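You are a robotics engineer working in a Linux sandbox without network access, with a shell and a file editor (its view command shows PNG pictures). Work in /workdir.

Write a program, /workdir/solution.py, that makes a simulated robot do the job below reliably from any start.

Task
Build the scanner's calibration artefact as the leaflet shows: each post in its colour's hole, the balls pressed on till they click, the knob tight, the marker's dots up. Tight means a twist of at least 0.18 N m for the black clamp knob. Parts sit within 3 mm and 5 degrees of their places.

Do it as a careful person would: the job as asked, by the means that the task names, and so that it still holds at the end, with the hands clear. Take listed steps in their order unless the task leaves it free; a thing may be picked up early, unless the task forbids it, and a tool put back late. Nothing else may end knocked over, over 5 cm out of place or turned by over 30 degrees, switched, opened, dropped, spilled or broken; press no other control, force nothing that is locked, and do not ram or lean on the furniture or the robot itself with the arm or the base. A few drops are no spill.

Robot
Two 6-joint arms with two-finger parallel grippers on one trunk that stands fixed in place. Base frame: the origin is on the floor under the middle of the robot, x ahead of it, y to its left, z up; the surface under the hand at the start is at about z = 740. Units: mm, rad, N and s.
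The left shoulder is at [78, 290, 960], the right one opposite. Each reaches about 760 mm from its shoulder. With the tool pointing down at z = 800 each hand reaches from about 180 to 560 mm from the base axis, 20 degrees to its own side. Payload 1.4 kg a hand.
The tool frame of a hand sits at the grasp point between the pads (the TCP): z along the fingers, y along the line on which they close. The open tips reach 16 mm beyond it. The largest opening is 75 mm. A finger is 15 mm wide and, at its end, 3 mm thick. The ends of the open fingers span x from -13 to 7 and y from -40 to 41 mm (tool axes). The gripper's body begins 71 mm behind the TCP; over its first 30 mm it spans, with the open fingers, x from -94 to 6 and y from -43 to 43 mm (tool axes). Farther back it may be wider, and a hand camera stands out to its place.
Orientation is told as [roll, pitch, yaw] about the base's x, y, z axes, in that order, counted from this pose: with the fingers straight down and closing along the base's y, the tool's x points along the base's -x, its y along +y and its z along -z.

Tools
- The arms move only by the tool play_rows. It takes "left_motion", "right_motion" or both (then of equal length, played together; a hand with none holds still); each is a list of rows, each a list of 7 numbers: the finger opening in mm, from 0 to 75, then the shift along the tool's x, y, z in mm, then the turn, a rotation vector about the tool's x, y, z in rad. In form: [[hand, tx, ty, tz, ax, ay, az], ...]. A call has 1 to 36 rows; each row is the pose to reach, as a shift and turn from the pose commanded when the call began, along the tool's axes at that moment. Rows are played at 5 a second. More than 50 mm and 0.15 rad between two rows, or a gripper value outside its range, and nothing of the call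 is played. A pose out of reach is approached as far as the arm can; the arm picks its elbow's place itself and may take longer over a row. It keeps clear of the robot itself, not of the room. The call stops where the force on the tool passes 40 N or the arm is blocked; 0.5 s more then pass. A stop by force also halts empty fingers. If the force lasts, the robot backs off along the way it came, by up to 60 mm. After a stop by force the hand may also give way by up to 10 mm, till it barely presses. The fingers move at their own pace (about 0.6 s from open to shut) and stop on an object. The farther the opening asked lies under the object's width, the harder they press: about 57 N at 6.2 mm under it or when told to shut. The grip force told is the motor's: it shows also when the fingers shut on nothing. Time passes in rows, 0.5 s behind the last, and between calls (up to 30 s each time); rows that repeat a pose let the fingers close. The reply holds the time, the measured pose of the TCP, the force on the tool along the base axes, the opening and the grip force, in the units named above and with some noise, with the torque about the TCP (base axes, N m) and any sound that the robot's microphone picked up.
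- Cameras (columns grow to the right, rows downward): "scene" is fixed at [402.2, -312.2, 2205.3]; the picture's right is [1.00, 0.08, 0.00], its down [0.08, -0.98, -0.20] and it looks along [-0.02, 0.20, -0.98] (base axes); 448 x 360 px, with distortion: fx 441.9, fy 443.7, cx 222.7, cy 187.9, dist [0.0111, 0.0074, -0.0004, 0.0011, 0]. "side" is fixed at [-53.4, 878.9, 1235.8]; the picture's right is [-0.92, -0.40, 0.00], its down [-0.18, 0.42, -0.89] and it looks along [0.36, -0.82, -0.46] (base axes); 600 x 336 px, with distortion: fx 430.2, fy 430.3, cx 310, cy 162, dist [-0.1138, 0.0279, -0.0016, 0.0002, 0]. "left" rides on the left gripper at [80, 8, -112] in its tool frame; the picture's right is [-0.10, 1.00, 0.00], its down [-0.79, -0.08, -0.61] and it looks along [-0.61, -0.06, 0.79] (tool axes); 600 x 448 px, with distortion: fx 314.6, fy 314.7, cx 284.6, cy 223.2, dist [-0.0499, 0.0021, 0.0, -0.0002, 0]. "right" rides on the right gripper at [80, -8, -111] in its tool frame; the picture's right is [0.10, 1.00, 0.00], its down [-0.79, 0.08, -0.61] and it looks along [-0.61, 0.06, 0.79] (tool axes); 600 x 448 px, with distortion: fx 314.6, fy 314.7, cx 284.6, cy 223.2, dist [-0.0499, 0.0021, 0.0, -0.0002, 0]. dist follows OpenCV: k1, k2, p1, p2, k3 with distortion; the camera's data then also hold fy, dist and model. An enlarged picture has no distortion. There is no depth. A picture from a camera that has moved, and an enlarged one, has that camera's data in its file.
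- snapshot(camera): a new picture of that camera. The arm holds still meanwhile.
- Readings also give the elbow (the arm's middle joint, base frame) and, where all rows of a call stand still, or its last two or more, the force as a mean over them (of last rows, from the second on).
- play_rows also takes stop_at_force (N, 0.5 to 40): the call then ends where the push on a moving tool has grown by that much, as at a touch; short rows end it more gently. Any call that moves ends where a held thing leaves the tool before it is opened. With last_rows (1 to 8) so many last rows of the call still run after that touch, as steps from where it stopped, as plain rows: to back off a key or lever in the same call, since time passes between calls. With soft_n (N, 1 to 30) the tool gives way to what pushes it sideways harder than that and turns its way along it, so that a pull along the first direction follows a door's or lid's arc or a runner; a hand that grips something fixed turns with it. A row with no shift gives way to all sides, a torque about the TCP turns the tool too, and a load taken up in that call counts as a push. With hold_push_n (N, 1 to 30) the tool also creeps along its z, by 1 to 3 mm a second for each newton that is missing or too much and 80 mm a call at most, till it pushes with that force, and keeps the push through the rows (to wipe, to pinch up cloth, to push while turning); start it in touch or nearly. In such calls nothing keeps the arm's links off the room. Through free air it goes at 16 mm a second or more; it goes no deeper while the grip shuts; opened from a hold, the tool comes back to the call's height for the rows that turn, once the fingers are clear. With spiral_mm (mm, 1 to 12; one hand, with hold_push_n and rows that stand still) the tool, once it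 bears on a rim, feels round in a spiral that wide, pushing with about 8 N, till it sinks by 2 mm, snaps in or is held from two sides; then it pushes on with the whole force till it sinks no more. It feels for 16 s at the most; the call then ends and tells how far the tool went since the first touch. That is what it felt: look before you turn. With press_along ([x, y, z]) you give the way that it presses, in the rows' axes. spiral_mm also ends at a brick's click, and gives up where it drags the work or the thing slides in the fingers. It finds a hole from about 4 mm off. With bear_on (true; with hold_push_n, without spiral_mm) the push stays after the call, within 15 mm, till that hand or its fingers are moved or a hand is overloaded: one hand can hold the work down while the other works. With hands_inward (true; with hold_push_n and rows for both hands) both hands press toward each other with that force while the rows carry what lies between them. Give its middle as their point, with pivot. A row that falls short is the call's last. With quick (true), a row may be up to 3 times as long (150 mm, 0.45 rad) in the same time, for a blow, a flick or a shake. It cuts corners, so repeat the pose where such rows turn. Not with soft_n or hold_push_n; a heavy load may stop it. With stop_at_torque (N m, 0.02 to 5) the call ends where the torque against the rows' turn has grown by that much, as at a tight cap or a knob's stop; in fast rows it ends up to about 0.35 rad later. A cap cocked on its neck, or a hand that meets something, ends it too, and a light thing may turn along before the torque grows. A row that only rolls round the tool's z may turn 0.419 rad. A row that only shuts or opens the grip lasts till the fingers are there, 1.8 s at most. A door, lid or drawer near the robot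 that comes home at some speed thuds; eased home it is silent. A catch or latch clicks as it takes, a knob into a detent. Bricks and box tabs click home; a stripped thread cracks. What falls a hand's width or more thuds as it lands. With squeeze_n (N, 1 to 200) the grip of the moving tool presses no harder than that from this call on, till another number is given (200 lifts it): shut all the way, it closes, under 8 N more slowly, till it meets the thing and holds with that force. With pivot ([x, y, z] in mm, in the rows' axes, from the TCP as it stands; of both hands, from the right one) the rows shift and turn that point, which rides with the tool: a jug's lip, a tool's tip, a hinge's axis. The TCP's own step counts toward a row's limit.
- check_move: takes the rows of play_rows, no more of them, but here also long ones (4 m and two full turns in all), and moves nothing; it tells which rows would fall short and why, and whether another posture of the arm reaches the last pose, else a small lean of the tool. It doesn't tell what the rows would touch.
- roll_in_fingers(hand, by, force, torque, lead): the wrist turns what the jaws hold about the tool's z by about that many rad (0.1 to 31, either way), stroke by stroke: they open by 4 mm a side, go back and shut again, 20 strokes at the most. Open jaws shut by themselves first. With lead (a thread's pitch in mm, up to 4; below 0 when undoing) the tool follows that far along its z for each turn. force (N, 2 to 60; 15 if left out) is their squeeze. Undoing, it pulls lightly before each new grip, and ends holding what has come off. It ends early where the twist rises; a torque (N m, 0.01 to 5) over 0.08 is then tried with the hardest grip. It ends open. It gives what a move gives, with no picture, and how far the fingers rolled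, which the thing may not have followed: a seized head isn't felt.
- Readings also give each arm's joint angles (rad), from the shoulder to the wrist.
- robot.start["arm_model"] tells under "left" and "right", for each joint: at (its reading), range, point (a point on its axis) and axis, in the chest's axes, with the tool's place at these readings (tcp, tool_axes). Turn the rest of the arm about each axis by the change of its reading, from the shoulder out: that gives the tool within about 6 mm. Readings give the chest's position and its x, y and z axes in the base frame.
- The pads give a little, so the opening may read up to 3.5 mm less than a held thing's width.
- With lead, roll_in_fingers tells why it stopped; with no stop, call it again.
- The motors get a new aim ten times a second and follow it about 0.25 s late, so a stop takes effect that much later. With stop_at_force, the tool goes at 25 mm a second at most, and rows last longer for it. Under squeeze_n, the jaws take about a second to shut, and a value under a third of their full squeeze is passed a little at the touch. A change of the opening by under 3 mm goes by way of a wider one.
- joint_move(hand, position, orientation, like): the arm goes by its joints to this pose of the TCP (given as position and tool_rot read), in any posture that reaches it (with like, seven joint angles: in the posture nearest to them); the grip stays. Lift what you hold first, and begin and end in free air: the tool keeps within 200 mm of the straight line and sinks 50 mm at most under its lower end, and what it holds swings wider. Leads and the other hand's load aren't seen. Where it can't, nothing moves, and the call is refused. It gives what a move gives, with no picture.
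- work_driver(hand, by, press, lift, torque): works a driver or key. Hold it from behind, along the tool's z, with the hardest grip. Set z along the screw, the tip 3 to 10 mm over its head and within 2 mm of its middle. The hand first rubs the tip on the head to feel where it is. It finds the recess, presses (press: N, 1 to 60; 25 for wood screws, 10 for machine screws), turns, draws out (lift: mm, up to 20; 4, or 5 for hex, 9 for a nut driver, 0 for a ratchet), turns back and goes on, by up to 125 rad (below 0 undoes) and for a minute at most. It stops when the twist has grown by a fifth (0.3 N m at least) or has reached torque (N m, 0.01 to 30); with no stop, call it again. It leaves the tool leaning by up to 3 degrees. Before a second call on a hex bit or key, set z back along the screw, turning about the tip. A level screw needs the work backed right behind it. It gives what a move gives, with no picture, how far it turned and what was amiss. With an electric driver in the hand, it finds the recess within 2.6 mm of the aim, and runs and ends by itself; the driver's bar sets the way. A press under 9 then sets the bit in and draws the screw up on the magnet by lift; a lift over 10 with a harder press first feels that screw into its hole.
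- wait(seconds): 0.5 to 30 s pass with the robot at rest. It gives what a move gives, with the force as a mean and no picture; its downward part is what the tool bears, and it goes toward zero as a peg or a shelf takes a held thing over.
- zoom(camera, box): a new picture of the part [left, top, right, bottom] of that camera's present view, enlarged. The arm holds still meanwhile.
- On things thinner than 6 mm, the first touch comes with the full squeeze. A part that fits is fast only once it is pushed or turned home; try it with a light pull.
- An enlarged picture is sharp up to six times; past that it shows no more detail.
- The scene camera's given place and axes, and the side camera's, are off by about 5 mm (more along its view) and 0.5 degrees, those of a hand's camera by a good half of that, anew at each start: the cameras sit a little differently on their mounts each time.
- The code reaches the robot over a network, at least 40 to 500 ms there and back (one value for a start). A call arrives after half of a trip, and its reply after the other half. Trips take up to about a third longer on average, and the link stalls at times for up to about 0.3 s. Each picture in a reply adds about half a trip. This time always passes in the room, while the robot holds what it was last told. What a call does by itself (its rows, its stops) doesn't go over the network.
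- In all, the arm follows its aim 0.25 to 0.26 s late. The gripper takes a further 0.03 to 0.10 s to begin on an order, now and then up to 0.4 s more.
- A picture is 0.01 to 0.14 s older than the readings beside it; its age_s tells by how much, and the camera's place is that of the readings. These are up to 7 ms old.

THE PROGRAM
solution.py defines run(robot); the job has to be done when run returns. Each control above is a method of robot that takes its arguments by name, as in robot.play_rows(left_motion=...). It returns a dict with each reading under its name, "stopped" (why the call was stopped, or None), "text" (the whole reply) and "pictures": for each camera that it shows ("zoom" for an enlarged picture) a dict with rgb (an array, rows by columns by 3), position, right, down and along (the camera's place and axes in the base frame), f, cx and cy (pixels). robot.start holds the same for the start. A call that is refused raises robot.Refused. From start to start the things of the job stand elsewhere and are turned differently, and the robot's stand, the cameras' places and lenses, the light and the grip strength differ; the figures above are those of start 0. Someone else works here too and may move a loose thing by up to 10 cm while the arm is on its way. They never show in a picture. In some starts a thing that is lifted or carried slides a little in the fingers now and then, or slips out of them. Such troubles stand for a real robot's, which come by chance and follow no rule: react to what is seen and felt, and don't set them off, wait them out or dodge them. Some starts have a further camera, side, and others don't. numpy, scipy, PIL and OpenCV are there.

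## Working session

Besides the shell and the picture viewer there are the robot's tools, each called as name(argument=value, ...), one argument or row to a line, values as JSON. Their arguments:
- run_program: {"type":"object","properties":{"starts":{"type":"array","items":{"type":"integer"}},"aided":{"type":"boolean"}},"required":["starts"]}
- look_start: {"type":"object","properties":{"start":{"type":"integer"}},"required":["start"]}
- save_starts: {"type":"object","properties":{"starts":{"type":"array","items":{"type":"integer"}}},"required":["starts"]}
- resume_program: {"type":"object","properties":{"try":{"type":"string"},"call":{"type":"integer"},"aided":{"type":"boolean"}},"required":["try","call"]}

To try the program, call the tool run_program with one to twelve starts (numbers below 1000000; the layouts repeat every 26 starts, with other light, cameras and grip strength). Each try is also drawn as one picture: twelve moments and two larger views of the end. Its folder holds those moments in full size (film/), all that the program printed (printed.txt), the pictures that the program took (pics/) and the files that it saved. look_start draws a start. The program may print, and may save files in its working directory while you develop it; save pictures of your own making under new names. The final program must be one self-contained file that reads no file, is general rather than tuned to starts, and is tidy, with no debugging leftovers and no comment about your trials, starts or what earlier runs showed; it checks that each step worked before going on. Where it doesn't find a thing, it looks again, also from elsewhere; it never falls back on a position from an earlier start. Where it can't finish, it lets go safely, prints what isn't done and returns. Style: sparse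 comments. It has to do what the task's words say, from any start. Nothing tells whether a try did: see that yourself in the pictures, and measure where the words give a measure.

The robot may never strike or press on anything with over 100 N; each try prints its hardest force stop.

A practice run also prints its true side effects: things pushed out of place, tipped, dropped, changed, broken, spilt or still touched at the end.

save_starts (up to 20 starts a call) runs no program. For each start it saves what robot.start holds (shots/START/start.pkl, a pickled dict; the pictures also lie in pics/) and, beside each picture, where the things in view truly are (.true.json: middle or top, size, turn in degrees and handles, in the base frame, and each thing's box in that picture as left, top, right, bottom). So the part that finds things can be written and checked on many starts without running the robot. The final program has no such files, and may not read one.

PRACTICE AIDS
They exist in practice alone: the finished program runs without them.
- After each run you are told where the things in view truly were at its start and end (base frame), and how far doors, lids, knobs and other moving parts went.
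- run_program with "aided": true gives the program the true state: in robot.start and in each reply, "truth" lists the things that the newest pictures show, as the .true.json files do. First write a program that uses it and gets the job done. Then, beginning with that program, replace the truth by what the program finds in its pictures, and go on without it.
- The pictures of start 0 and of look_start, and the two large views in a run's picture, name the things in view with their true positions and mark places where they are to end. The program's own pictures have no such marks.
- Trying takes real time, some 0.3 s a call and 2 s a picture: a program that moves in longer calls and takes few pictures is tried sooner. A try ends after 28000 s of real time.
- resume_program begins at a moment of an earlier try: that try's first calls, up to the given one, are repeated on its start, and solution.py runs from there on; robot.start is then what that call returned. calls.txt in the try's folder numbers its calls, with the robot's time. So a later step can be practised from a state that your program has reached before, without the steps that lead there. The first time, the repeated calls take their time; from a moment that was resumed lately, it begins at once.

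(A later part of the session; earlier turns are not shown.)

```bash
cd /workdir && cat src/k_job.py | sed -n 361,700p
```

```text
    def fetch(self, step, enough):
        """Shut a hand on the part that is to move next."""
        for _ in range(6):
            move = self.choose(step, enough)
            move.arm.grip = move.width
            if self.spot(move.arm, move.part, (move.part.T @ move.grip)[:3, :3]):
                break
        arm, part, T = move.arm, move.part, move.part.T @ move.grip
        part.inspected, part.set_aside = False, move.target is not None
        tips = apply(T, hand_shape(move.width).skin)[:, 2].min()
        hover = shifted(T, (apply(part.T, part.shape.skin)[:, 2].max() - tips + 20) * UP)
        self.travel(arm, hover)
        arm.settle(arm.solve(hover))
        stopped = arm.glide(shifted(T, 1.0 * UP))
        fit = self.sight(arm, part, 6)
        if stopped or fit.support < 0.55 * ENOUGH[family(part.kind)]:
            arm.barred.append(T)
            raise Lost(f"the {part.kind} is not between the fingers")
        part.T = self.eyes[arm].T @ fit.T
        T = part.T @ move.grip
        off = arm.close_in(T, not is_round(part.kind))
        if off < 8:
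            arm.squeeze(0.0)
        note("shut", arm.width, gap(T, arm.T) * [1, 1, 1, 57, 57, 57])  # dev
        if abs(arm.width - part_width(part.kind)) > 4.5:
            arm.barred.append(T)
            raise Trouble(f"the fingers missed the {part.kind}")
        self.held, self.holder, self.source, self.plain = part, arm, part.T, 0.0
        self.H = squared(part.kind, inv(arm.T) @ part.T)
        return move

    def lift(self):
        lying = self.held.kind == "ball" and self.held.T[2, 2] < 0.9
        self.holder.glide(shifted(self.holder.T, 35 * UP))
        self.sight_held(3, spin=0.1 * lying)

    def let_go(self, arm, kind):
        arm.relax()
        arm.squeeze(opening(kind, 0.6))
        self.held = None
        arm.glide(shifted(arm.T, 45 * UP))

    def rest_for(self, target):
        """Where to rest the held part: at target or nearly, else anywhere free, else where it came from."""
        part, choices = self.held, []
        if target is not None:
            middle, closing = pose(apply(target, part.shape.middle)), (target @ inv(self.H))[:3, 1]
            choices = [[middle @ pose(R=rz(yaw) @ turn(tilt * closing)) @ inv(middle) @ target for yaw in yaws for tilt in tilts]
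                       for yaws, tilts in (([0], [0]), ([-0.25, -0.12, 0.12, 0.25], [0]), ([-0.12, 0, 0.12], [-0.06, 0.06]))]
        relief = Relief(self.things())
        spots = free_spots(part.kind, self.things(), relief)
        choices += [rest_poses(part.kind, R, spots, relief) for R in RESTS[family(part.kind)][:2]]
        stances = (self.stance(poses, care=care) for poses in choices if poses for care in (0.3, -0.6))
        return next((T for T in stances if T is not None), self.source)

    def put_down(self, target=None):
        arm, part, T = self.holder, self.held, self.rest_for(target)
        self.travel(arm, shifted(T, 30 * UP) @ inv(self.H))
        self.sight_held(4)
        arm.settle(arm.solve(shifted(T, 30 * UP) @ inv(self.H)))
        for depth in (3, 8):
            arm.glide(shifted(T, -depth * UP) @ inv(self.H), 4)
            if self.height(T) > -1.5:
                break
        note("put down", T[:3, 3], T[2, 2], target is not None and gap(target, T)[:3], self.height(T))  # dev
        part.T = shifted(T, ((arm.T @ self.H)[:3, 3] - T[:3, 3]) * [1, 1, 0])
        self.let_go(arm, part.kind)

    # Fitting

    def height(self, goal, point=(0, 0, 0)):
        return apply(self.holder.T @ self.H, point)[2] - apply(goal, point)[2]

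    def measure(self, step, slack, seated=False):
        """The held part's goal, from a look at both it and the base, and its point that meets the base first."""
        arm, part = self.holder, self.held
        part.T = arm.T @ self.H
        picture = self.eyes[arm].picture(part.middle - (0.3 * part.shape.reach + 4) * UP, 2 * part.shape.reach + 50)
        self.sight_held(slack, picture, seated)
        B = self.sight_base(arm, step.mate + step.entry * UP, [part], [picture])
        part.T = arm.T @ self.H
        goal = step.goal(B, part.T)
        return goal, apply(inv(goal) @ B, step.mate)

    def aim(self, step, miss):
        """Hover with the held part just over its place, and line it up by sight, so that q1 alone takes it in."""
        arm = self.holder
        for look in range(6):
            goal, tip = self.measure(step, 4 if look == 0 else 1)
            point, gate = apply(self.H, tip), shifted(goal, miss + (step.entry - 1) * UP)
            T = gate @ inv(self.H)
            dq, over = arm.solve(T) - arm.q - arm.slack, self.height(gate, tip)
            note("aim", apply(gate, tip) - apply(arm.T, point), np.degrees(dq))  # dev
            if self.snapped(step):
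                break
            if norm(gap(arm.T, T)[:3]) > 55 or norm(gap(arm.T, T)[3:]) > 0.2:
                raise Trouble(f"the {step.kind} is far from its place")
            before = arm.q
            if look < 3 and (np.abs(dq) > SETTLED * [1.5, 1, 1.4, 2.5, 2.5, 3]).any():
                if over < 17:
                    arm.dip(point, over - 23)
                arm.settle(arm.solve(T))
            if not 6.5 < self.height(gate, tip) < 15:
                arm.dip(point, self.height(gate, tip) - 10.5)
            arm.nudge(point, apply(gate, tip), None if is_round(step.kind) else T, within=0.45 + 0.1 * look)
            if arm.q is before:
                break
        return goal, tip

    def snapped(self, step):
        return step.kind == "ball" and self.holder.clicked

    def touch(self, step):
        """The held part stands on the rim of its place: what a look makes of that height is the error in its distance."""
        goal, tip = self.measure(step, 2)
        level = self.height(goal, tip) - step.entry
        slope = unit(self.eyes[self.holder].T[:3, 3] - self.held.middle)[2]
        note("touch", level, slope, self.depth[family(step.kind)], apply(self.held.T, tip) - apply(goal, tip))  # dev
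        if abs(level) < 5:
            depth = self.depth[family(step.kind)] + 0.9 * level * slope / (slope ** 2 + 0.08)
            self.depth[family(step.kind)] = np.clip(depth, -6, 6)
        self.holder.dip(apply(self.H, tip), level - 10)

    def sink(self, step, goal):
        """Lower an engaged part; where it sticks, the wrist wiggles under a light push."""
        arm, stuck = self.holder, 0
        while self.height(goal) > 2.5 and stuck < 4 and not self.snapped(step):
            before = self.height(goal)
            way = min(before + 2, 16)
            arm.glide(shifted(arm.T, -way * UP), 4)
            if before - self.height(goal) < 0.4 * way - 1:
                stuck += 1
                arm.push(apply(arm.T, self.H[:3, 3]), 5, roll=0.8 if is_round(step.kind) else 1.0 + 0.4 * stuck)
                arm.relax()
            note("sink", self.height(goal), stuck)  # dev
            stuck += 0.3

    def press(self, step, goal):
        """Take an engaged part home. Tells whether it got there."""
        arm = self.holder
        self.sink(step, goal)
        for force in step.forces if self.height(goal) < 7 else ():
            if force == step.forces[0] or not self.snapped(step):
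                arm.push(apply(arm.T, self.H[:3, 3]), force, shake=float(force < 14))
                note("pressed", force, self.height(goal))  # dev
        arm.relax()
        if step.kind == "ball":
            return arm.clicked
        goal, _ = self.measure(step, 3, seated=True)
        note("IN PLACE?", gap(goal, self.held.T) * [1, 1, 1, 57, 57, 57], step.holds(goal, self.held.T, self.eyes[arm].T))  # dev
        return step.holds(goal, self.held.T, self.eyes[arm].T)

    def seat(self, step, goal=None):
        """Put the held part in its place, unless it has engaged at goal already; it is still held afterwards."""
        arm, arm.clicked = self.holder, False
        for miss in MISSES:
            if goal is None:
                goal, tip = self.aim(step, miss)
                if not self.snapped(step):
                    arm.dip(apply(self.H, tip), self.height(goal, tip) - step.entry + 10)
                note("pecked", apply(arm.T @ self.H, tip) - apply(goal, tip) - step.entry * UP)  # dev
                if self.height(goal, tip) > step.entry - min(4.5, 0.55 * step.entry) and not self.snapped(step):
                    self.touch(step)
                    goal = None
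                    continue
                arm.relax()
            if step.kind == "knob" or self.press(step, goal):
                return
            arm.glide(shifted(arm.T, (step.entry + 12 - self.height(goal)) * UP))
            goal = None
        arm.barred.append(arm.T)
        raise Trouble(f"the {step.kind} does not go in")

    def confirm(self, arm, step, part):
        """See that a part which was let go sits in its place."""
        for look in range(3):
            if look:
                arm.glide(shifted(arm.T @ pose(R=rz(0.2 * (-1) ** look)), 10 * UP))
            seen, T, goal = self.sight_placed(arm, step, part, 0.04)
            if seen and step.holds(goal, T, self.eyes[arm].T) and (step.kind != "ball" or arm.clicked):
                return
        self.placed = None
        if not seen:
            raise Lost(f"the {part.kind} has left its place")
        part.T, part.inspected = T, True
        raise Trouble(f"the {part.kind} is not home")

    # The knob

    def turning_stance(self, part):
        """The arm, the grip and the first and last yaw of a long stroke about the stud."""
        relief, yaws = Relief(self.things(part)), np.radians(np.arange(360, -360, -6))
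        foot, options = apply(self.base.T, [*STUD, 3 * THICK]), []
        for arm, lean, care in itertools.product(self.arms, np.radians(np.arange(0, 49, 6)), (3.0, 1.4, 0.6)):
            G = pose(18.5 * UP, tool_axes(0, lean)) @ pose([1, 0, -7])
            run = longest(np.isfinite(stance_cost(arm, relief, pose(foot, rz(yaws)) @ G, 50, 0, care)))
            if len(run) > 4:
                options.append((min(len(run), 34) - 14 * lean + 14 * np.log(care), arm, G, yaws[run[0]], yaws[run[-1]]))
        if not options:
            raise Trouble("no hand can turn the knob")
        return max(options, key=lambda o: o[0])[1:]

    def tighten(self, step, part):
        """Screw the knob down, stroke by stroke, till two strokes in a row end on its torque."""
        arm, G, first, last = self.turning_stance(part)
        note("turning", arm.hand, np.degrees([first, last, np.arccos(-G[2, 2])]))  # dev
        arm.grip, stops, turned = 50, 0, 0.0
        self.travel(arm, pose(part.T[:3, 3] + 40 * UP, rz(first)) @ G)

        def sweep(start, end, sink, **options):
            t = np.linspace(0, 1, 2 + int(abs(end - start) / 0.11))[1:]
            path = arm.lead(arm.solve(pose(foot - sink * t[:, None] * UP, rz(start + t * (end - start))) @ G))
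            return arm.play(path + path[-1:], **options)

        while turned < 10 * 2 * np.pi:
            seen, T, goal = self.sight_placed(arm, step, part, 0.01)
            if not seen or norm((T - goal)[:2, 3]) > 7:
                if turned:
                    raise Trouble("the hand has lost sight of the knob")
                self.placed = None
                raise Lost("the knob has left the stud")
            rise = np.clip(T[2, 3] - goal[2, 3], 0, 6)
            foot = goal[:3, 3] + rise * UP
            part.T, grasp = pose(foot), pose(foot, rz(first)) @ G
            if norm(grasp[:3, 3] - arm.T[:3, 3]) > 3.5 and arm.close_in(grasp, False) > 8:
                raise Trouble("the fingers do not get round the knob")
            arm.squeeze(0.0)
            if abs(arm.width - part_width("knob")) > 4:
                raise Trouble("the fingers missed the knob")
            stopped = sweep(first, last, 3.0, stop_at_torque=TIGHT)
            now = (first + last) / 2 + wrap(heading(arm.T @ inv(G)) - (first + last) / 2)
            note("stroke", np.degrees(first - now), np.degrees(turned), arm.reply[arm.hand + "_torque"], stopped)  # dev
            turned += max(first - now, 0.3)
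            stops = stops + 1 if "torque" in (stopped or "") and rise < 3 else 0
            if stops > 1 and first - now < 0.6:
                self.let_go(arm, "knob")
                part.T = goal
                return arm
            arm.relax()
            arm.squeeze(50)
            sweep(now, first, 0.0)
        raise Trouble("the knob does not get tight")

    # The job

    def place(self, step, enough):
        """Take a part to its place and let it go, or else to a rest on its way there."""
        goal = None
        if not self.held:
            move = self.fetch(step, enough)
            goal = step.goal(self.base.T, move.part.T)
            if move.target is not None or not step.engaged(goal, move.part.T):
                goal = None
                self.lift()
            if move.target is not None:
                return self.put_down(move.target)
        arm, part = self.holder, self.held
        if goal is None:
            stances = (self.stance(self.base.T @ step.T, LEANS.get(step.kind, 0.25), care) for care in (1.0, 0.3, -0.6))
            T = next((T for T in stances if T is not None), None) if part.kind == step.kind else None
            if T is None:
                return self.put_down()
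            self.travel(arm, shifted(T, (step.entry + 24) * UP) @ inv(self.H))
        try:
            self.seat(step, goal)
        except Trouble:
            if self.held and not self.snapped(step):
                raise
        part.T = arm.T @ self.H if self.held else step.goal(self.base.T, part.T)
        self.placed = part
        self.let_go(arm, part.kind)

    def build(self, step, enough):
        if not self.placed:
            self.place(step, enough)
        part = self.placed
        if part:
            self.confirm(self.tighten(step, part) if step.kind == "knob" else self.holder, step, part)
            self.loose, self.placed = [t for t in self.loose if t is not part], None
            self.built.append(step)

    def withdraw(self):
        """Lift the hands off whatever they are at."""
        for arm in self.arms:
            if not arm.parked:
                arm.relax()
                if not (self.held and self.holder is arm):
                    arm.squeeze(min(75, max(arm.grip, arm.width + 14)))
                if arm.T[2, 3] < 930:
                    arm.glide(shifted(arm.T, 45 * UP))

    def recover(self, trouble, again):
        self.withdraw()
        self.check_hold()
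        if isinstance(trouble, Lost):
            self.park()
            self.survey()
        elif self.held and again:
            self.put_down()

    def prepare(self):
        for arm in self.arms:
            arm.play([PARK] * 3)
        for _ in range(3):
            self.park()
            self.survey()
            if all([self.calibrate(arm) for arm in self.arms]):
                return
        raise Trouble("the hands' cameras do not find the base")

    def finish(self, step):
        trouble, count = None, 0
        for arm in self.arms:
            arm.barred = []
        for attempt in range(20):
            try:
                if trouble:
                    self.recover(trouble, count % 2 == 0)
                trouble = None
                self.build(step, 10 + 4 * (attempt - count))
            except (Trouble, self.robot.Refused) as error:
                trouble, count = error, count + 1
                note("TROUBLE", repr(error), tru(step.kind))  # dev
                save(self, f"trouble{DEV['robot'].n}", trouble=repr(error))  # dev
            if step in self.built:
                return
        raise Trouble(f"gave up on the {step.kind}: {trouble}")

    def close(self):
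        """Put down what is held and take the hands away."""
        for action in (self.withdraw, self.check_hold, lambda: self.held and self.put_down(), self.park):
            try:
                action()
            except (Trouble, self.robot.Refused) as error:
                print("While clearing away:", error)
```

```bash
cd /workdir && cat src/h_world.py src/j_plan.py
```

```text
class Thing:
    def __init__(self, kind, T):
        self.kind, self.shape, self.T = kind, SHAPES[kind], T
        self.inspected, self.set_aside = False, False

    @property
    def middle(self):
        return apply(self.T, self.shape.middle)


class Eye:
    """A hand's camera, and the calibration of its arm from sightings of things that were surveyed."""

    def __init__(self, robot, arm):
        self.robot, self.arm, self.sightings = robot, arm, []
        data = robot.start["pictures"][arm.hand]
        self.lens, self.cast = View(data), colour_cast(data["rgb"])
        self.told = inv(self.lens.T) @ read_pose(robot.start, arm.hand)
        fit = Fit([Picture(data, self.cast)], finger_shape(arm.width), inv(arm.mount), [2.0] * 3 + [0.004] * 3, search=5)
        arm.mount = inv(fit.T)
        # The offsets are small, and with the arm's shift they leave the fingers about right in the middle of the table.
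        points, axes, T = arm_frames(arm.hand, ik(arm.hand, pose([380, 170 * SIDE[arm.hand], 800], DOWN))[0])
        errors = np.eye(9)
        errors[6:, :6] = np.cross(axes, T[:3, 3] - points).T
        self.prior = errors.T @ np.diag(np.array([0.01, 0.01, 0.01, 0.06, 0.03, 0.05, 14, 12, 5]) ** -2) @ errors

    @property
    def T(self):
        return self.arm.T @ self.arm.mount

    def picture(self, at=None, span=None):
        """A picture from the hand; with at and span (mm), an enlarged one of that spot."""
        hand, lens = self.arm.hand, self.lens
        if at is None:
            reply = self.robot.snapshot(camera=hand)
        else:
            P = apply(inv(self.T), at)
            half = lens.size / 2 * np.clip(span * lens.f[0] / abs(P[2]) / lens.size[1], 0.2, 1.0)
            middle = np.clip(lens.pixel(P), half, lens.size - half)
            corners = [int(v) for v in (*(middle - half), *(middle + half))]
            reply = self.robot.zoom(camera=hand, box=corners)
        self.arm.listen(reply)
        picture = Picture(reply["pictures"][hand if at is None else "zoom"], self.cast)
        before = self.arm.T  # dev
        self.arm.q = ik(hand, picture.T @ self.told)[0]
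        if norm(gap(before, self.arm.T)[:3]) > 0.4: note("CREPT", self.arm.T[:3, 3] - before[:3, 3])  # dev
        picture.T = self.T
        return picture

    def hiding(self, things=()):
        """The hand and these things, in the camera's axes."""
        back = inv(self.T)
        return [(hand_shape(round(self.arm.width)), inv(self.arm.mount))] + [(t.shape, back @ t.T) for t in things]

    def learn(self, seen, known, noise):
        """Fit the arm's offsets anew, with one more thing seen at one pose (camera axes) and known at another."""
        arm = self.arm
        self.sightings = [s for s in self.sightings if np.abs(s[0] - arm.q).max() > 0.12 or s[3][3] != noise[3]]
        self.sightings.append((arm.q + arm.slack, arm.mount @ seen, known, np.array(noise, float)))
        x = np.r_[arm.offset, arm.shift]
        for stage in range(5):
            A, b = self.prior, -self.prior @ x
            for q, X, W, sigma in self.sightings:
                points, axes, T = arm_frames(arm.hand, q + x[:6])
                S = T @ X
                J = np.c_[np.vstack([np.cross(axes, S[:3, 3] - points).T, axes.T]), np.eye(6)[:, :3]] / sigma[:, None]
                e = np.r_[W[:3, 3] - S[:3, 3] - x[6:], turn_of(W @ inv(S))] / sigma
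                w = 1 / (1 + e @ e / 30) if stage > 1 else 1.0
                A, b = A + w * J.T @ J, b + w * J.T @ e
            x += np.linalg.solve(A, b)
        arm.offset, arm.shift = x[:6], x[6:]


def wide_fit(picture, shape, guess, others, search, rolls, sizes):
    """The best of several fits, started turned about the line of sight and nearer or farther."""
    middle, starts = apply(guess, shape.middle), []
    for roll, size in itertools.product(rolls, sizes):
        T = shifted(pose(R=turn(roll * unit(middle))) @ guess, (size - 1) * middle)
        trace = Trace(picture, shape, T, others)
        if len(trace.P) > 8:
            score, grid = trace.shifts(search * trace.scale)
            mid = trace.uv.mean(0)
            starts.append((score.max(), pose(R=swing(picture.ray(mid), picture.ray(mid + grid[score.argmax()]))) @ T))
    fits = []
    for T in [T for _, T in sorted(starts, key=lambda s: -s[0])[:3]] or [guess]:
        for _ in range(2):
            fit = Fit([picture], shape, T, [15] * 3 + [0.08] * 3, others)
            T = fit.T
        fits.append(fit)
    return max(fits, key=lambda f: f.support)


# The way that a ball's collar points. Votes are for each of a set of ways, in the camera's axes.

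WAYS = directions(3000)[600:]


def in_view(fit, P):
    seen = fit.pictures[0].inside(fit.pictures[0].pixel(P), 2)
    for other, S in fit.others:
        back = inv(S)
        seen &= other.first_hit(back[:3, 3], apply(back, P), 1.0)[0] > 1.01
    return seen


def edge_votes(fit, ways):
    """Sharp edges along the collar's rim and sides."""
    picture, centre = fit.pictures[0], apply(fit.T, BALL_Z * UP)
    scale, sight, D = picture.f[0] / norm(centre), unit(centre), ways[:, None]
    u, a = unit(np.cross(D, sight)), np.linspace(0, 2 * np.pi, 32, endpoint=False)[:, None]
    out = np.cos(a) * u + np.sin(a) * np.cross(D, u)
    sides = [h * D + s * COLLAR * u for h in (15.0, 16.3, 17.6, 18.9) for s in (-1, 1)]
    P, along = np.hstack([BALL_Z * D + COLLAR * out, *sides]), np.hstack([np.cross(D, out), *[D] * 8])
    length = np.c_[1.57 * ((out @ sight < 0) | (D @ sight < 0)), np.full((len(D), 8), 2.0)]
    beside = np.linalg.norm(np.cross(P, sight), axis=-1) - BALL_R
    length *= (np.abs(beside) > 0.3 + 2.5 / scale) & ((beside > 0) | (P @ sight < 0))
    length[length > 0] *= in_view(fit, centre + P[length > 0])
    uv = picture.pixel(centre + P)
    tangent = (picture.pixel(centre + P + along) - uv) / scale
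    normal, near = unit(tangent)[..., ::-1] * [1, -1], max(1.0, 0.5 * scale)

    def slope(k):
        a, b = (sample(picture.vivid, uv + (k + d) * normal) for d in (-1, 1))
        return np.sqrt(((a - b) ** 2).mean(-1)) / (4 + 0.024 * (a + b).mean(-1))

    edge = np.maximum(np.max([slope(k) for k in (-near, 0, near)], 0) - 0.35 * (slope(-near - 3) + slope(near + 3)), 0)
    return ((edge / (1 + edge) - np.where(beside > 0, 0.2, 0.35)) * length * np.linalg.norm(tangent, axis=-1)).sum(1)


def colour_votes(fit, ways):
    """Colours beside the sphere that are no mere shade of its surroundings."""
    picture, centre = fit.pictures[0], apply(fit.T, BALL_Z * UP)
    ring = circle(np.zeros(3), centre, 1.0, 0.07)[0]
    P = np.arange(BALL_R + 0.7, BALL_R + 5.6, 0.7)[:, None, None] * ring
    close, far = (np.log(sample(picture.smooth, picture.pixel(centre + Q)) + 8) for Q in (P, np.array([24 * ring, 27 * ring])))
    d = close[:, None] - np.vstack([np.roll(far, k, 1) for k in range(-10, 11, 5)])
    light = d.mean(-1)
    odd = (3 * d.var(-1) / (0.02 + 0.04 * np.abs(light)) ** 2 + (np.maximum(light, 0) / 0.08) ** 2).min(1).ravel()
    P, across = P.reshape(-1, 3), unit(np.cross(ways, centre))
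    x, y, facing = unit(np.cross(centre, across)) @ P.T, across @ P.T, np.abs(ways @ unit(centre))[:, None]
    end = BALL_Z * np.sqrt(1 - facing ** 2) + facing * np.sqrt(np.maximum(COLLAR ** 2 - y * y, 0))
    return ((np.abs(y) < COLLAR) & (x > 0) & (x < end)) @ ((odd / (1 + odd) - 0.35) * in_view(fit, centre + P))


def pointed(T, way):
    """A ball's pose, turned about its centre so that its collar points that way."""
    R = swing(-T[:3, 2], way) @ T[:3, :3]
    return pose(apply(T, BALL_Z * UP) - BALL_Z * R[:, 2], R)


# Room for the hands, and the choice of grips.

CELL, CORNER = 2.0, np.array([-300.0, -1000.0])
SWELL = (3, 6, 12, 24)
WALL, SHELF = 650.0, np.array([165.0, 428.0, 859.0])
LEANS = {"ball": 0.42, "knob": 0.0}


class Relief:
    """The heights of everything in the room, as maps swollen sideways by several margins."""

    def __init__(self, things):
        xy = CORNER + CELL * np.dstack(np.meshgrid(np.arange(650), np.arange(1000), indexing="ij"))
        x, y = xy[..., 0], np.abs(xy[..., 1])
        z = np.select([np.hypot(x - 60, y - 300) < 50, (x < 150) & (y < 415)], [1000, 845], TABLE_Z).astype(np.float32)
        for thing in things:
            P = apply(thing.T, thing.shape.skin)
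            (a, b), (c, d) = self.cell(P.min(0) - 4), self.cell(P.max(0) + 4)
            part = xy[a:c, b:d].reshape(-1, 2)
            if len(part):
                z[a:c, b:d] = np.maximum(z[a:c, b:d], ground([thing], np.c_[part, part[:, 0]]).reshape(c - a, d - b))
        self.maps = [cv2.dilate(z, cv2.getStructuringElement(cv2.MORPH_ELLIPSE, (r + 1 - r % 2,) * 2)) for r in SWELL]

    @staticmethod
    def cell(P):
        return np.clip((P[..., :2] - CORNER) / CELL + 0.5, 0, [649, 999]).astype(int)

    def clearance(self, P, level):
        """How far points lie above whatever is near them."""
        cells = self.cell(P)
        return P[..., 2] - self.maps[level][cells[..., 0], cells[..., 1]]


@functools.lru_cache(None)
def hand_points(width):
    """Points on the fingers, the body, the camera and the wrist, and the room that each needs below it."""
    palm = [(x, y, -66) for x in np.linspace(-94, 6, 7) for y in np.linspace(-45, 45, 7)]
    stalk = [(x, y, -110) for x in (15, 30, 45, 60) for y in (-10, 10)]
    lumps = [Globe(r, at).skin() for r, at in ((23, (84, 0, -118)), (48, WRIST_IN_TOOL), (50, (-44, 0, -240)))]
    P = np.unique(np.vstack([hand_shape(width).skin, palm, stalk, *lumps]).round(1), axis=0)
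    return P, 1.2 + 0.045 * (16 - P[:, 2])


def body_room(hand, q, width):
    """For a stack of readings: how far the hand stays from where the robot keeps clear of its shelf and its arm."""
    joints, _, T = arm_frames(hand, q)
    points = hand_points(width)[0]
    P = apply(T, points[points[:, 2] > -142])
    x, y, z = P[..., 0], np.abs(P[..., 1]), P[..., 2]
    shelf = np.maximum(np.maximum(x - SHELF[0], y - SHELF[1]), z - SHELF[2])
    column = np.maximum(np.hypot(x - 60, y - 300) - 68, z - 950)
    P, along = P - joints[1][:, None], unit(joints[2] - joints[1])[:, None]
    upper = np.linalg.norm(P - (P * along).sum(-1, keepdims=True).clip(0, UPPER) * along, axis=-1) - 54
    return np.minimum(np.minimum(shelf, column), upper).min(1)


def part_width(kind):
    return float(np.ptp(SHAPES[kind].skin[:, 1]))


def opening(kind, care=1.0):
    return min(75, round(part_width(kind) + 10 + 8 * max(care, 0)))


def symmetries(kind):
    n = 24 if is_round(kind) else 4 if kind == "marker" else 2
    return pose(R=rz(2 * np.pi * np.arange(n) / n))


@functools.lru_cache(None)
def grips(kind):
    """Tool poses in the part's axes, closing along its y unless it is a ball, and how poor a hold each one gives."""
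    top = SHAPES[kind].skin[:, 2].max()
    points = {"block": [(x, z, 11, abs(x) / 15 + (z - 6) / 4) for x in (-14, 0, 14) for z in (6, 7.5, 9, 10.5)],
              "marker": [(x, z, d, abs(x) / 10 + abs(z - 11) / 8 + d / 10) for x in (-6, 0, 6) for z in (11, 15) for d in (7, 11)],
              "knob": [(0, 18, d, d / 10) for d in (7, 11)],
              "ball": [(0, BALL_Z, d, d / 6) for d in (4, 8)],
              "post": [(0, z, d, d / 6 + abs(z - 0.62 * top) / 40) for z in np.arange(top - 16, 27, -7) for d in (4, 10, 12)]}
    hand = hand_points(opening(kind))[0]
    poses, costs = [], []
    for x, z, depth, cost in points[family(kind)]:
        leans = np.radians(np.arange(-48, 61, 6) if family(kind) == "block" else np.arange(-180, 180, 6))
        for lean, skew in itertools.product(leans, (0, -0.25, 0.25, -0.5, 0.5) if kind == "ball" else (0,)):
            G = pose([x, 0, z], rx(skew) @ tool_axes(0, lean)) @ pose([2, 0, -depth])
            if SHAPES[kind].distance(apply(G, hand)).min() > 4:
                poses.append(G)
                costs.append(cost + 8 * abs(skew))
    return np.array(poses), np.array(costs)


def lean_of(T):
    return np.arctan2(-T[..., 2, 0], -T[..., 2, 2])


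def stance_cost(arm, relief, T, width, lean=0.25, care=1.0):
    """How poor each of a stack of tool poses is: little reach or room to spare, or leaning otherwise than by lean.

    care scales what must be left to spare.
    """
    q, margin = arm.reach(T)
    margin = np.minimum(margin, arm.reach(shifted(T, 35 * UP))[1] + 0.03)
    able = (margin > 0.05 * care) & (T[..., 2, 2] < -0.4 - 0.1 * care) & (np.abs(T[..., 2, 1]) < 0.45)
    cost = np.full(margin.shape, np.inf)
    if able.any():
        S, q, (points, room) = T[able], q[able], hand_points(width)
        P = apply(S, points)
        inside = (np.abs(P[..., 1]) < WALL).all(1)
        free = [(relief.clearance(P, level) > min(care, 1) * room).all(1) & inside for level in range(3)]
        body, close = np.full(len(S), 99.0), free[0] & (S[:, 0, 3] < 380)
        if close.any():
            body[close] = body_room(arm.hand, q[close], width)
        off = np.abs(lean_of(S) - lean)
        cost[able] = (np.select(free[::-1], [0, 0.7, 3], np.inf) + np.where(body > 3 * care - 2, 4 * ramp(body, 20, 0) ** 2, np.inf) +
                      4 * ramp(margin[able], 0.2, 0.05) ** 2 + 0.3 * np.abs(q[:, 5]) + np.abs(q[:, 4] - np.pi / 2) +
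                      4 * off ** 2 + 20 * S[:, 2, 1] ** 2)
        for B in arm.barred:
            cost[able] += 4 * ((np.linalg.norm(S[:, :3, 3] - B[:3, 3], axis=1) < 45) & ((S[:, :3, :3] * B[:3, :3]).sum((1, 2)) > 2.93))
    return cost


class Rest:
    """A part's pose, with the cost of holding it there for each arm, grip and equivalent pose.

    With tips, the fingers may also meet the part's sides aslant; shutting sets it straight.
    """

    def __init__(self, arms, relief, kind, T, care, lean=0.25, tips=(0,)):
        self.holds = np.tile(symmetries(kind), (len(tips), 1, 1))[None] @ grips(kind)[0][:, None]
        tips = np.repeat(tips, len(symmetries(kind)))
        self.tools = T @ self.holds @ pose(11 * UP, rx(tips)) @ pose(-11 * UP)
        self.cost = np.array([stance_cost(arm, relief, self.tools, opening(kind, care), lean, care) for arm in arms])
        self.cost += 20 * np.abs(tips)

    def best(self, a, g):
        """The tool's pose, and how it then holds the part."""
        s = self.cost[a, g].argmin()
        return self.tools[g, s], self.holds[g, s]


def free_spots(kind, things, relief):
    """Level places among the kit where a part could rest, the handiest first."""
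    corners = np.vstack([apply(t.T, t.shape.skin) for t in things if family(t.kind) in ("tray", "base")])
    sides, ring = ConvexHull(corners[:, :2]).equations, circle(np.zeros(3), UP, 16, 6)[0]
    found, spots = [], []
    for x, y in itertools.product(range(230, 620, 15), range(-540, 541, 15)):
        z = -relief.clearance(np.vstack([ring, 0.5 * ring]) + [x, y, 0], 0)
        if np.ptp(z) < 0.5 and z[0] < TABLE_Z + 3 + (TRAY if is_round(kind) else PLATE) and (sides @ [x, y, 1]).max() < 10:
            found.append((abs(np.hypot(x - 60, abs(y) - 300) - 370) + 0.15 * abs(y), np.array([x, y, z[0]])))
    for _, spot in sorted(found, key=lambda f: f[0]):
        if all(norm(spot - other) > 40 for other in spots):
            spots.append(spot)
    return spots


def rest_poses(kind, R, spots, relief):
    """Poses in which a part, turned by R, stands on one of the spots and clear of other things."""
    upright = abs(R[2, 2]) > 0.99
    yaws = [0] if upright and is_round(kind) else np.arange(0, 180, 30) if upright else np.arange(0, 360, 45)
    turned = [resting(kind, rz(np.radians(yaw)) @ R, (0, 0), []) for yaw in yaws]
    poses = []
    for spot, T in itertools.product(spots, turned):
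        T = shifted(T, spot - TABLE_Z * UP)
        P = apply(T, SHAPES[kind].skin) * [1, 1, 0] + spot[2] * UP
        if relief.clearance(P, 2).min() > -0.5 and relief.clearance(P, 0).max() < 0.5:
            poses.append(T)
    return poses[:120]


Move = collections.namedtuple("Move", "cost part arm grip width target", defaults=[None] * 5)


def plan(arms, relief, part, goal, spots, enough, care, direct=True, later=None):
    """The first move of the cheapest way to the goal; a move with a target only rests the part there.

    Rests on the spots are tried till a way costs little enough; later is the relief once the part rests.
    """
    kind, holds, later = part.kind, grips(part.kind)[1], later or relief
    here = Rest(arms, relief, kind, part.T, care, tips=(0,) if is_round(kind) else (0, -0.06, 0.06, -0.12, 0.12))
    if not np.isfinite(here.cost).any():
        return Move(np.inf)
    rests = [Rest(arms, relief, kind, goal, care, LEANS.get(kind, 0.25))]
    rests[0].cost = 1.5 * rests[0].cost + 8 * ramp(np.abs(lean_of(rests[0].tools)), 0.6, 1.0)
    for R in [None] + RESTS[family(kind)][:2] * bool(spots):
        if R is not None:
            rests += [Rest(arms, later, kind, T, care) for T in rest_poses(kind, R, spots, later)]
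        best = np.array([rest.cost.min(-1) for rest in rests])
        left = np.r_[0, np.full(len(rests) - 1, np.inf)]
        for _ in range(3):
            left[1:] = (best[1:] + (best + left[:, None, None]).min(0) + holds).min((1, 2)) + 4
        left[0] = 10 * (kind == "ball" and part.T[2, 2] < 0.9) if direct else np.inf
        total = best + left[:, None, None] + here.cost.min(-1) + holds
        if total.min() < enough * (1 if R is None else 2.5):
            break
    n, a, g = np.unravel_index(total.argmin(), total.shape)
    if not np.isfinite(total[n, a, g]):
        return Move(np.inf)
    tool, hold = here.best(a, g)
    target = rests[n].best(a, g)[0] @ inv(hold) if n else None
    return Move(total[n, a, g], part, arms[a], inv(part.T) @ tool, opening(kind, care), target)
```

```bash
cd /workdir && cat src/x_dev.py src/z_run.py src/e_kit.py; cat L.py ed.py nt.sh; ls runs | tail -30; nproc; free -g
```

```text
import pickle, time, sys
np.set_printoptions(precision=2, suppress=True, linewidth=220)
LOG = []
DEV = {}
def note(*a):
    r = DEV.get('robot')
    print(f"[{r.n if r else 0}]", *[f"{v:.2f}" if isinstance(v, float) else v for v in a], file=DEV.setdefault('out', None) or DEV.__setitem__('out', open('notes.txt', 'w')) or DEV['out'], flush=True)
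def keep(tag, **k):
    LOG.append(dict(tag=tag, **k))
class Pk(pickle.Pickler):
    def persistent_id(self, o):
        if isinstance(o, Counted): return ('robot', 0)
        if isinstance(o, type) and globals().get(o.__name__) is o: return ('class', o.__name__)
        if isinstance(o, Step): return ('step', STEPS.index(o))
        if isinstance(o, Shape):
            for k, s in SHAPES.items():
                if s is o: return ('shape', k)
class Up(pickle.Unpickler):
    def persistent_load(self, p):
        return {'robot': lambda k: DEV.get('robot'), 'class': lambda k: globals()[k], 'shape': lambda k: SHAPES[k], 'step': lambda k: STEPS[k]}[p[0]](p[1])
def dump():
    pickle.dump(LOG, open('log.pkl', 'wb'))
def save(job, name, **more):
    job.more = more; job.call = DEV['robot'].n
    with open(name + '.pkl', 'wb') as f: Pk(f).dump(job)
    note('SAVED', name)
def load_job(f):
    job = Up(open('/workdir/runs/' + f + '.pkl', 'rb')).load()
    if 'robot' in DEV: DEV['robot'].n = job.call
    for arm, eye in job.eyes.items():
        if not hasattr(eye, 'told'):
            st = pickle.load(open('/workdir/shots/%s/start.pkl' % f.split('/')[0].split('start')[1], 'rb'))
            eye.told = inv(eye.lens.T) @ read_pose(st, arm.hand)
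    return job
def extra(r):
    return ' | '.join(l for l in r['text'].split('\n') if not l.startswith(('stops so far', 'left_', 'right_', 'chest', 'time_s', 'left joints', 'right joints')))
CAP = dict(calls=1500, minutes=55, step=330)
class Cap(Exception): pass
class StepCap(Exception): pass
FAILED = []
def dev_step(job, step):
    import traceback
    r, i = DEV['robot'], STEPS.index(step)
    if step in job.built or (i < 4 and any(k < i for k in FAILED)) or (i >= 10 and i - 5 in FAILED): return False
    r.budget, n0 = r.n + CAP['step'], r.n
    note('STEP', i, step.kind, round((time.time() - r.t0) / 60, 1), 'min')
    try:
        job.finish(step)
        save(job, f'done{i}')
        print(i, end=f':{r.n - n0} ')
    except Cap: raise
    except Exception as e:
        FAILED.append(i)
        note('FAILED', i, repr(e))
        print(f'{i}:FAILED({type(e).__name__})', end=' ')
        if not isinstance(e, (Trouble, StepCap)):
            note(traceback.format_exc()); print(traceback.format_exc()[-400:])
        r.budget, job.placed = r.n + 90, None
        try: job.close()
        except Cap: raise
        except Exception as e: note('close failed', repr(e)); job.held = None
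    r.budget = 1e9
    return False
class Counted:
    def __init__(self, robot):
        self.t0 = time.time(); self.budget = 1e9; self._r = robot; self.n = 0; self.start = robot.start; self.Refused = robot.Refused; DEV['robot'] = self; self.truth = robot.start.get('truth')
    def __getattr__(self, k):
        f = getattr(self._r, k)
        def g(**kw):
            if self.n >= CAP['calls'] or time.time() - self.t0 > 60 * CAP['minutes']: raise Cap()
            if self.n >= self.budget:
                self.budget = self.n + 90
                raise StepCap()
            self.n += 1
            r = f(**kw)
            if k in ('play_rows', 'joint_move'):
                for h in HANDS:
                    if h + '_motion' in kw or kw.get('hand') == h:
                        d = np.delete(r[h + '_joint angles'], 2) - ik(h, read_pose(r, h))[0]
                        keep('q', call=self.n, hand=h, q=np.array(r[h + '_joint angles']), force=r[h + '_force'], width=r[h + '_grip_width'], t=r['time_s'])
                        if np.abs(d).max() > 0.02: note('QDIFF', np.degrees(d))
            if r.get('truth'): self.truth = r['truth']
            for p in r.get('pictures', {}).values(): p['call'] = self.n
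            if k not in ('snapshot', 'zoom', 'check_move') and extra(r).strip(): note('   reply', k, extra(r)[:260])
            return r
        return g
_pi = Picture.__init__
def _pinit(self, data, cast):
    _pi(self, data, cast); self.call = data.get('call')
Picture.__init__ = _pinit
_fi = Fit.__init__
def _finit(self, pictures, shape, guess, sigma, others=(), search=0.0):
    _fi(self, pictures, shape, guess, sigma, others, search)
    if getattr(pictures[0], 'call', None):
        name = lambda s: next((k for k, v in SHAPES.items() if v is s), None) or ('hand' if len(s.solids) == 7 else 'asm')
        keep(sys._getframe(1).f_code.co_name, calls=[p.call for p in pictures], cast=pictures[0].cast, kind=name(shape), n=len(shape.solids), guess=guess, sigma=sigma, X=self.T,
             support=self.support, others=[(name(s), T, len(s.solids), float(s.skin[:, 1][s.skin[:, 2] > 10].max() * 2 - 4.4) if name(s) == 'hand' else 0) for s, T in others], cam=pictures[0].T, middle=shape.middle)
Fit.__init__ = _finit
NAMES = {'artefact base': 'base', 'long post': 'blue post', 'medium post': 'yellow post', 'short post': 'red post', 'large step block': 'grey block',
         'medium step block': 'orange block', 'small step block': 'green block', 'dot marker block': 'marker', 'reference ball': 'ball', 'black clamp knob': 'knob'}
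def tru(name):
    t = [(x['centre'], x.get('yaw'), x.get('tilt')) for x in DEV['robot'].truth or [] if NAMES.get(x['name']) == name]
    return t


def run(robot):
    robot = Counted(robot)  # dev
    job = Job(robot)
    try:
        job.prepare()
        save(job, "cal")  # dev
        for step in STEPS:
            if not dev_step(job, step): continue  # dev
            job.finish(step)
    except (Trouble, robot.Refused) as error:
        print("Stopped:", error)
    except Cap:  # dev
        return print("CAPPED after", len(job.built))  # dev
    finally:  # dev
        dump()  # dev
    job.close()
    left = [step.kind for step in STEPS if step not in job.built]
    print("Not done: " + ", ".join(left) if left else "The artefact is built.")


# The kit, in mm. A part's origin is the middle of its underside, the base's the middle of its top.

TABLE_Z, PLATE, TRAY = 740.0, 22.0, 8.0
HOLES = (("red", (-57.0, 0.0)), ("red", (-12.0, -52.0)), ("yellow", (-22.0, 52.0)),
         ("yellow", (-92.0, -52.0)), ("blue", (-92.0, 52.0)))
STUD, PIN, FRAME = (50.0, 40.0), (74.0, 40.0), (62.0, -40.0)
STUD_TOP, PIN_TOP = 48.0, 35.0
BLOCKS = {"grey": (88.0, 54.0), "orange": (72.0, 44.0), "green": (56.0, 34.0)}
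POSTS = {"red": 52.0, "yellow": 74.0, "blue": 96.0}
THICK, SPIGOT, TIP = 12.0, 13.0, 9.0
BALL_R, BALL_Z, COLLAR = 16.0, 20.0, 8.0


def base_shape(ring=13.5, hole=6.1, outer=28.1, inner=23.0, high=7.0):
    solids = [box((-120, -80, -20), (120, 80, 0), "dark")]
    for colour, at in HOLES:
        solids += [disc(ring, 0.1, colour, at), disc(hole, 0.15, "dark", at)]
    x, y = FRAME
    for k in range(4):
        R = rz(k * np.pi / 2)
        corners = [R @ [u, v * u, z] + [x, y, 0] for z in (0, high) for u in (inner, outer) for v in (-1, 1)]
        solids.append(Hull(corners, None, [(6, 7)]))
    solids += [Rod(2.8, 0, STUD_TOP, None, STUD, ""), Rod(2.9, 0, PIN_TOP, None, PIN, "")]
    return Shape(solids)


def block_shape(colour):
    a, b = np.divide(BLOCKS[colour], 2)
    tint = "pale" if colour == "grey" else colour
    return Shape([box((-a, -b, 0), (a, b, THICK), tint)] +
                 [disc(3.5, THICK + 0.05, None, (x, 0)) for x in (-12, 12)], THICK / 2)


def post_shape(colour):
    top = POSTS[colour]
    return Shape([Rod(8.0, SPIGOT, top - TIP, colour), Rod(6.0, 0, SPIGOT, edges="s"),
                  Rod(3.5, top - TIP, top - 1, edges="s")], top / 2)


def tray_shape(colour, sockets, pins):
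    return Shape([box((-140, -120, 0), (140, 120, TRAY), colour)] +
                 [Rod(11.5, TRAY, TRAY + 12, None, at, "t") for at in sockets] +
                 [Rod(3.5, TRAY, TRAY + 9, None, at, "") for at in pins], TRAY)


def leaflet_shape():
    corners = [ry(np.pi / 6) @ p for p in itertools.product((0, 3), (-210, 210), (0, 297))]
    return Shape([Hull(corners, "pale", [(0, 2), (0, 1), (2, 3), (1, 3)])])


SHAPES = {
    "base": base_shape(),
    "leaflet": leaflet_shape(),
    "beige tray": tray_shape("beige", [(85, 75), (85, 0), (85, -75), (10, 75), (10, 0)], [(10, -75)]),
    "blue tray": tray_shape("sky", [], [(95, 75), (95, 0), (95, -75), (25, 75), (25, 0)]),
    "marker": Shape([box((-22, -22, 0), (22, 22, 22), "pale")] +
                    [disc(4.0, 22.05, None, (12.9 * x, 12.9 * y)) for x in (-1, 0, 1) for y in (-1, 0, 1)], 11),
    "knob": Shape([Rod(12.92, 12.8, 24, "dark", edges="bs"), Rod(12.42, 24, 25, "dark", edges="t"),
                   Rod(7.0, 2, 12.8, "dark", edges="s"), Rod(8.8, 0, 2, "dark", edges="bs")], 14),
    "ball": Shape([Globe(BALL_R, BALL_Z * UP, "pale"), Rod(COLLAR, 0, 7, edges="bs")], BALL_Z),
    **{colour + " block": block_shape(colour) for colour in BLOCKS},
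    **{colour + " post": post_shape(colour) for colour in POSTS},
}


PARTS = ["grey block", "orange block", "green block", "knob", "marker", "red post", "red post",
         "yellow post", "yellow post", "blue post"] + ["ball"] * 5
LYING, OVER = ry(np.pi / 2), ry(np.pi)
RESTS = {"block": [np.eye(3)], "marker": [np.eye(3), LYING, OVER], "knob": [np.eye(3), LYING, OVER],
         "post": [np.eye(3), LYING], "ball": [np.eye(3), ry(np.radians(66))]}


def family(kind):
    return kind.split()[-1]


def is_round(kind):
    return family(kind) in ("post", "ball", "knob")


FINGER = ((16, -7, 1.7), (4, -17.5, 4.1), (-10, -26.6, 6.3), (-28, -38, 13.55), (-43, -49, 19.9))


def finger_piece(width, side, levels, lines):
    return Hull([(x, side * (width / 2 + 0.25 + y), z) for z, front, thick in levels
                 for x in (front, 6) for y in (0, thick)], "dark", lines)


def finger_shape(width):
    return Shape([finger_piece(width, side, pair, [(0, 4), (3, 7)])
                  for side in (-1, 1) for pair in zip(FINGER, FINGER[1:])])


@functools.lru_cache(None)
def hand_shape(width):
    """The fingers and the gripper's body, in the tool's axes."""
    pieces = [(FINGER[0], FINGER[1], FINGER[2]), (FINGER[2], (-43, -52, 20)), ((-41, -70, 21), (-52, -94, 27), (-71, -94, 27))]
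    lines = [(0, 4), (1, 5), (2, 6), (3, 7)]
    return Shape([finger_piece(width, side, levels, lines) for side in (-1, 1) for levels in pieces] +
                 [box((-94, -45, -92), (6, 45, -66), "dark")])


def nominal_mount(hand):
    return pose((80, 8 * SIDE[hand], -111.6), rz(np.radians(90 + 5.6 * SIDE[hand])) @ rx(np.radians(-37.78)))
for _f in('src/a_geom.py','src/c_cam.py','src/d_shape.py','src/e_kit.py','src/f_fit.py','src/g_arm.py','src/h_world.py','src/i_find.py','src/j_plan.py','src/k_job.py','dv.py'): exec(compile(open('/workdir/'+_f).read(),_f,'exec'))
def sub(f,a,b):
    s=open('/workdir/src/'+f).read(); assert s.count(a)==1,(f,a,s.count(a)); open('/workdir/src/'+f,'w').write(s.replace(a,b))
def cut(f,a,b,new):
    """replace from the start of a up to (not including) b"""
    s=open('/workdir/src/'+f).read(); assert s.count(a)==1,(f,a,s.count(a)); i=s.index(a); j=s.index(b,i+1) if b else len(s); open('/workdir/src/'+f,'w').write(s[:i]+new+s[j:])
#!/bin/sh
# nt.sh RUN FROM TO [grep -v pattern]
awk -F'[][]' -v a=$2 -v b=$3 '$2>=a && $2<=b' runs/$1/notes.txt | grep -v "${4:-SAVED}" | sed 's/  */ /g; s/\[ /[/g; s/ \]/]/g' | cut -c1-${W:-130}
017_start6
018_start17
019_start17
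020_start17
021_start17
022_start17
023_start1
023_start10
023_start2
023_start3
024_start0
024_start1
024_start10
024_start14
024_start2
024_start5
025_start10
026_start0
026_start1
026_start10
026_start13
026_start14
026_start18
026_start19
026_start2
026_start3
026_start4
026_start5
026_start9
027_start1
2
               total        used        free      shared  buff/cache   available
Mem:               3           0           3           0           0           3
Swap:              0           0           0
```

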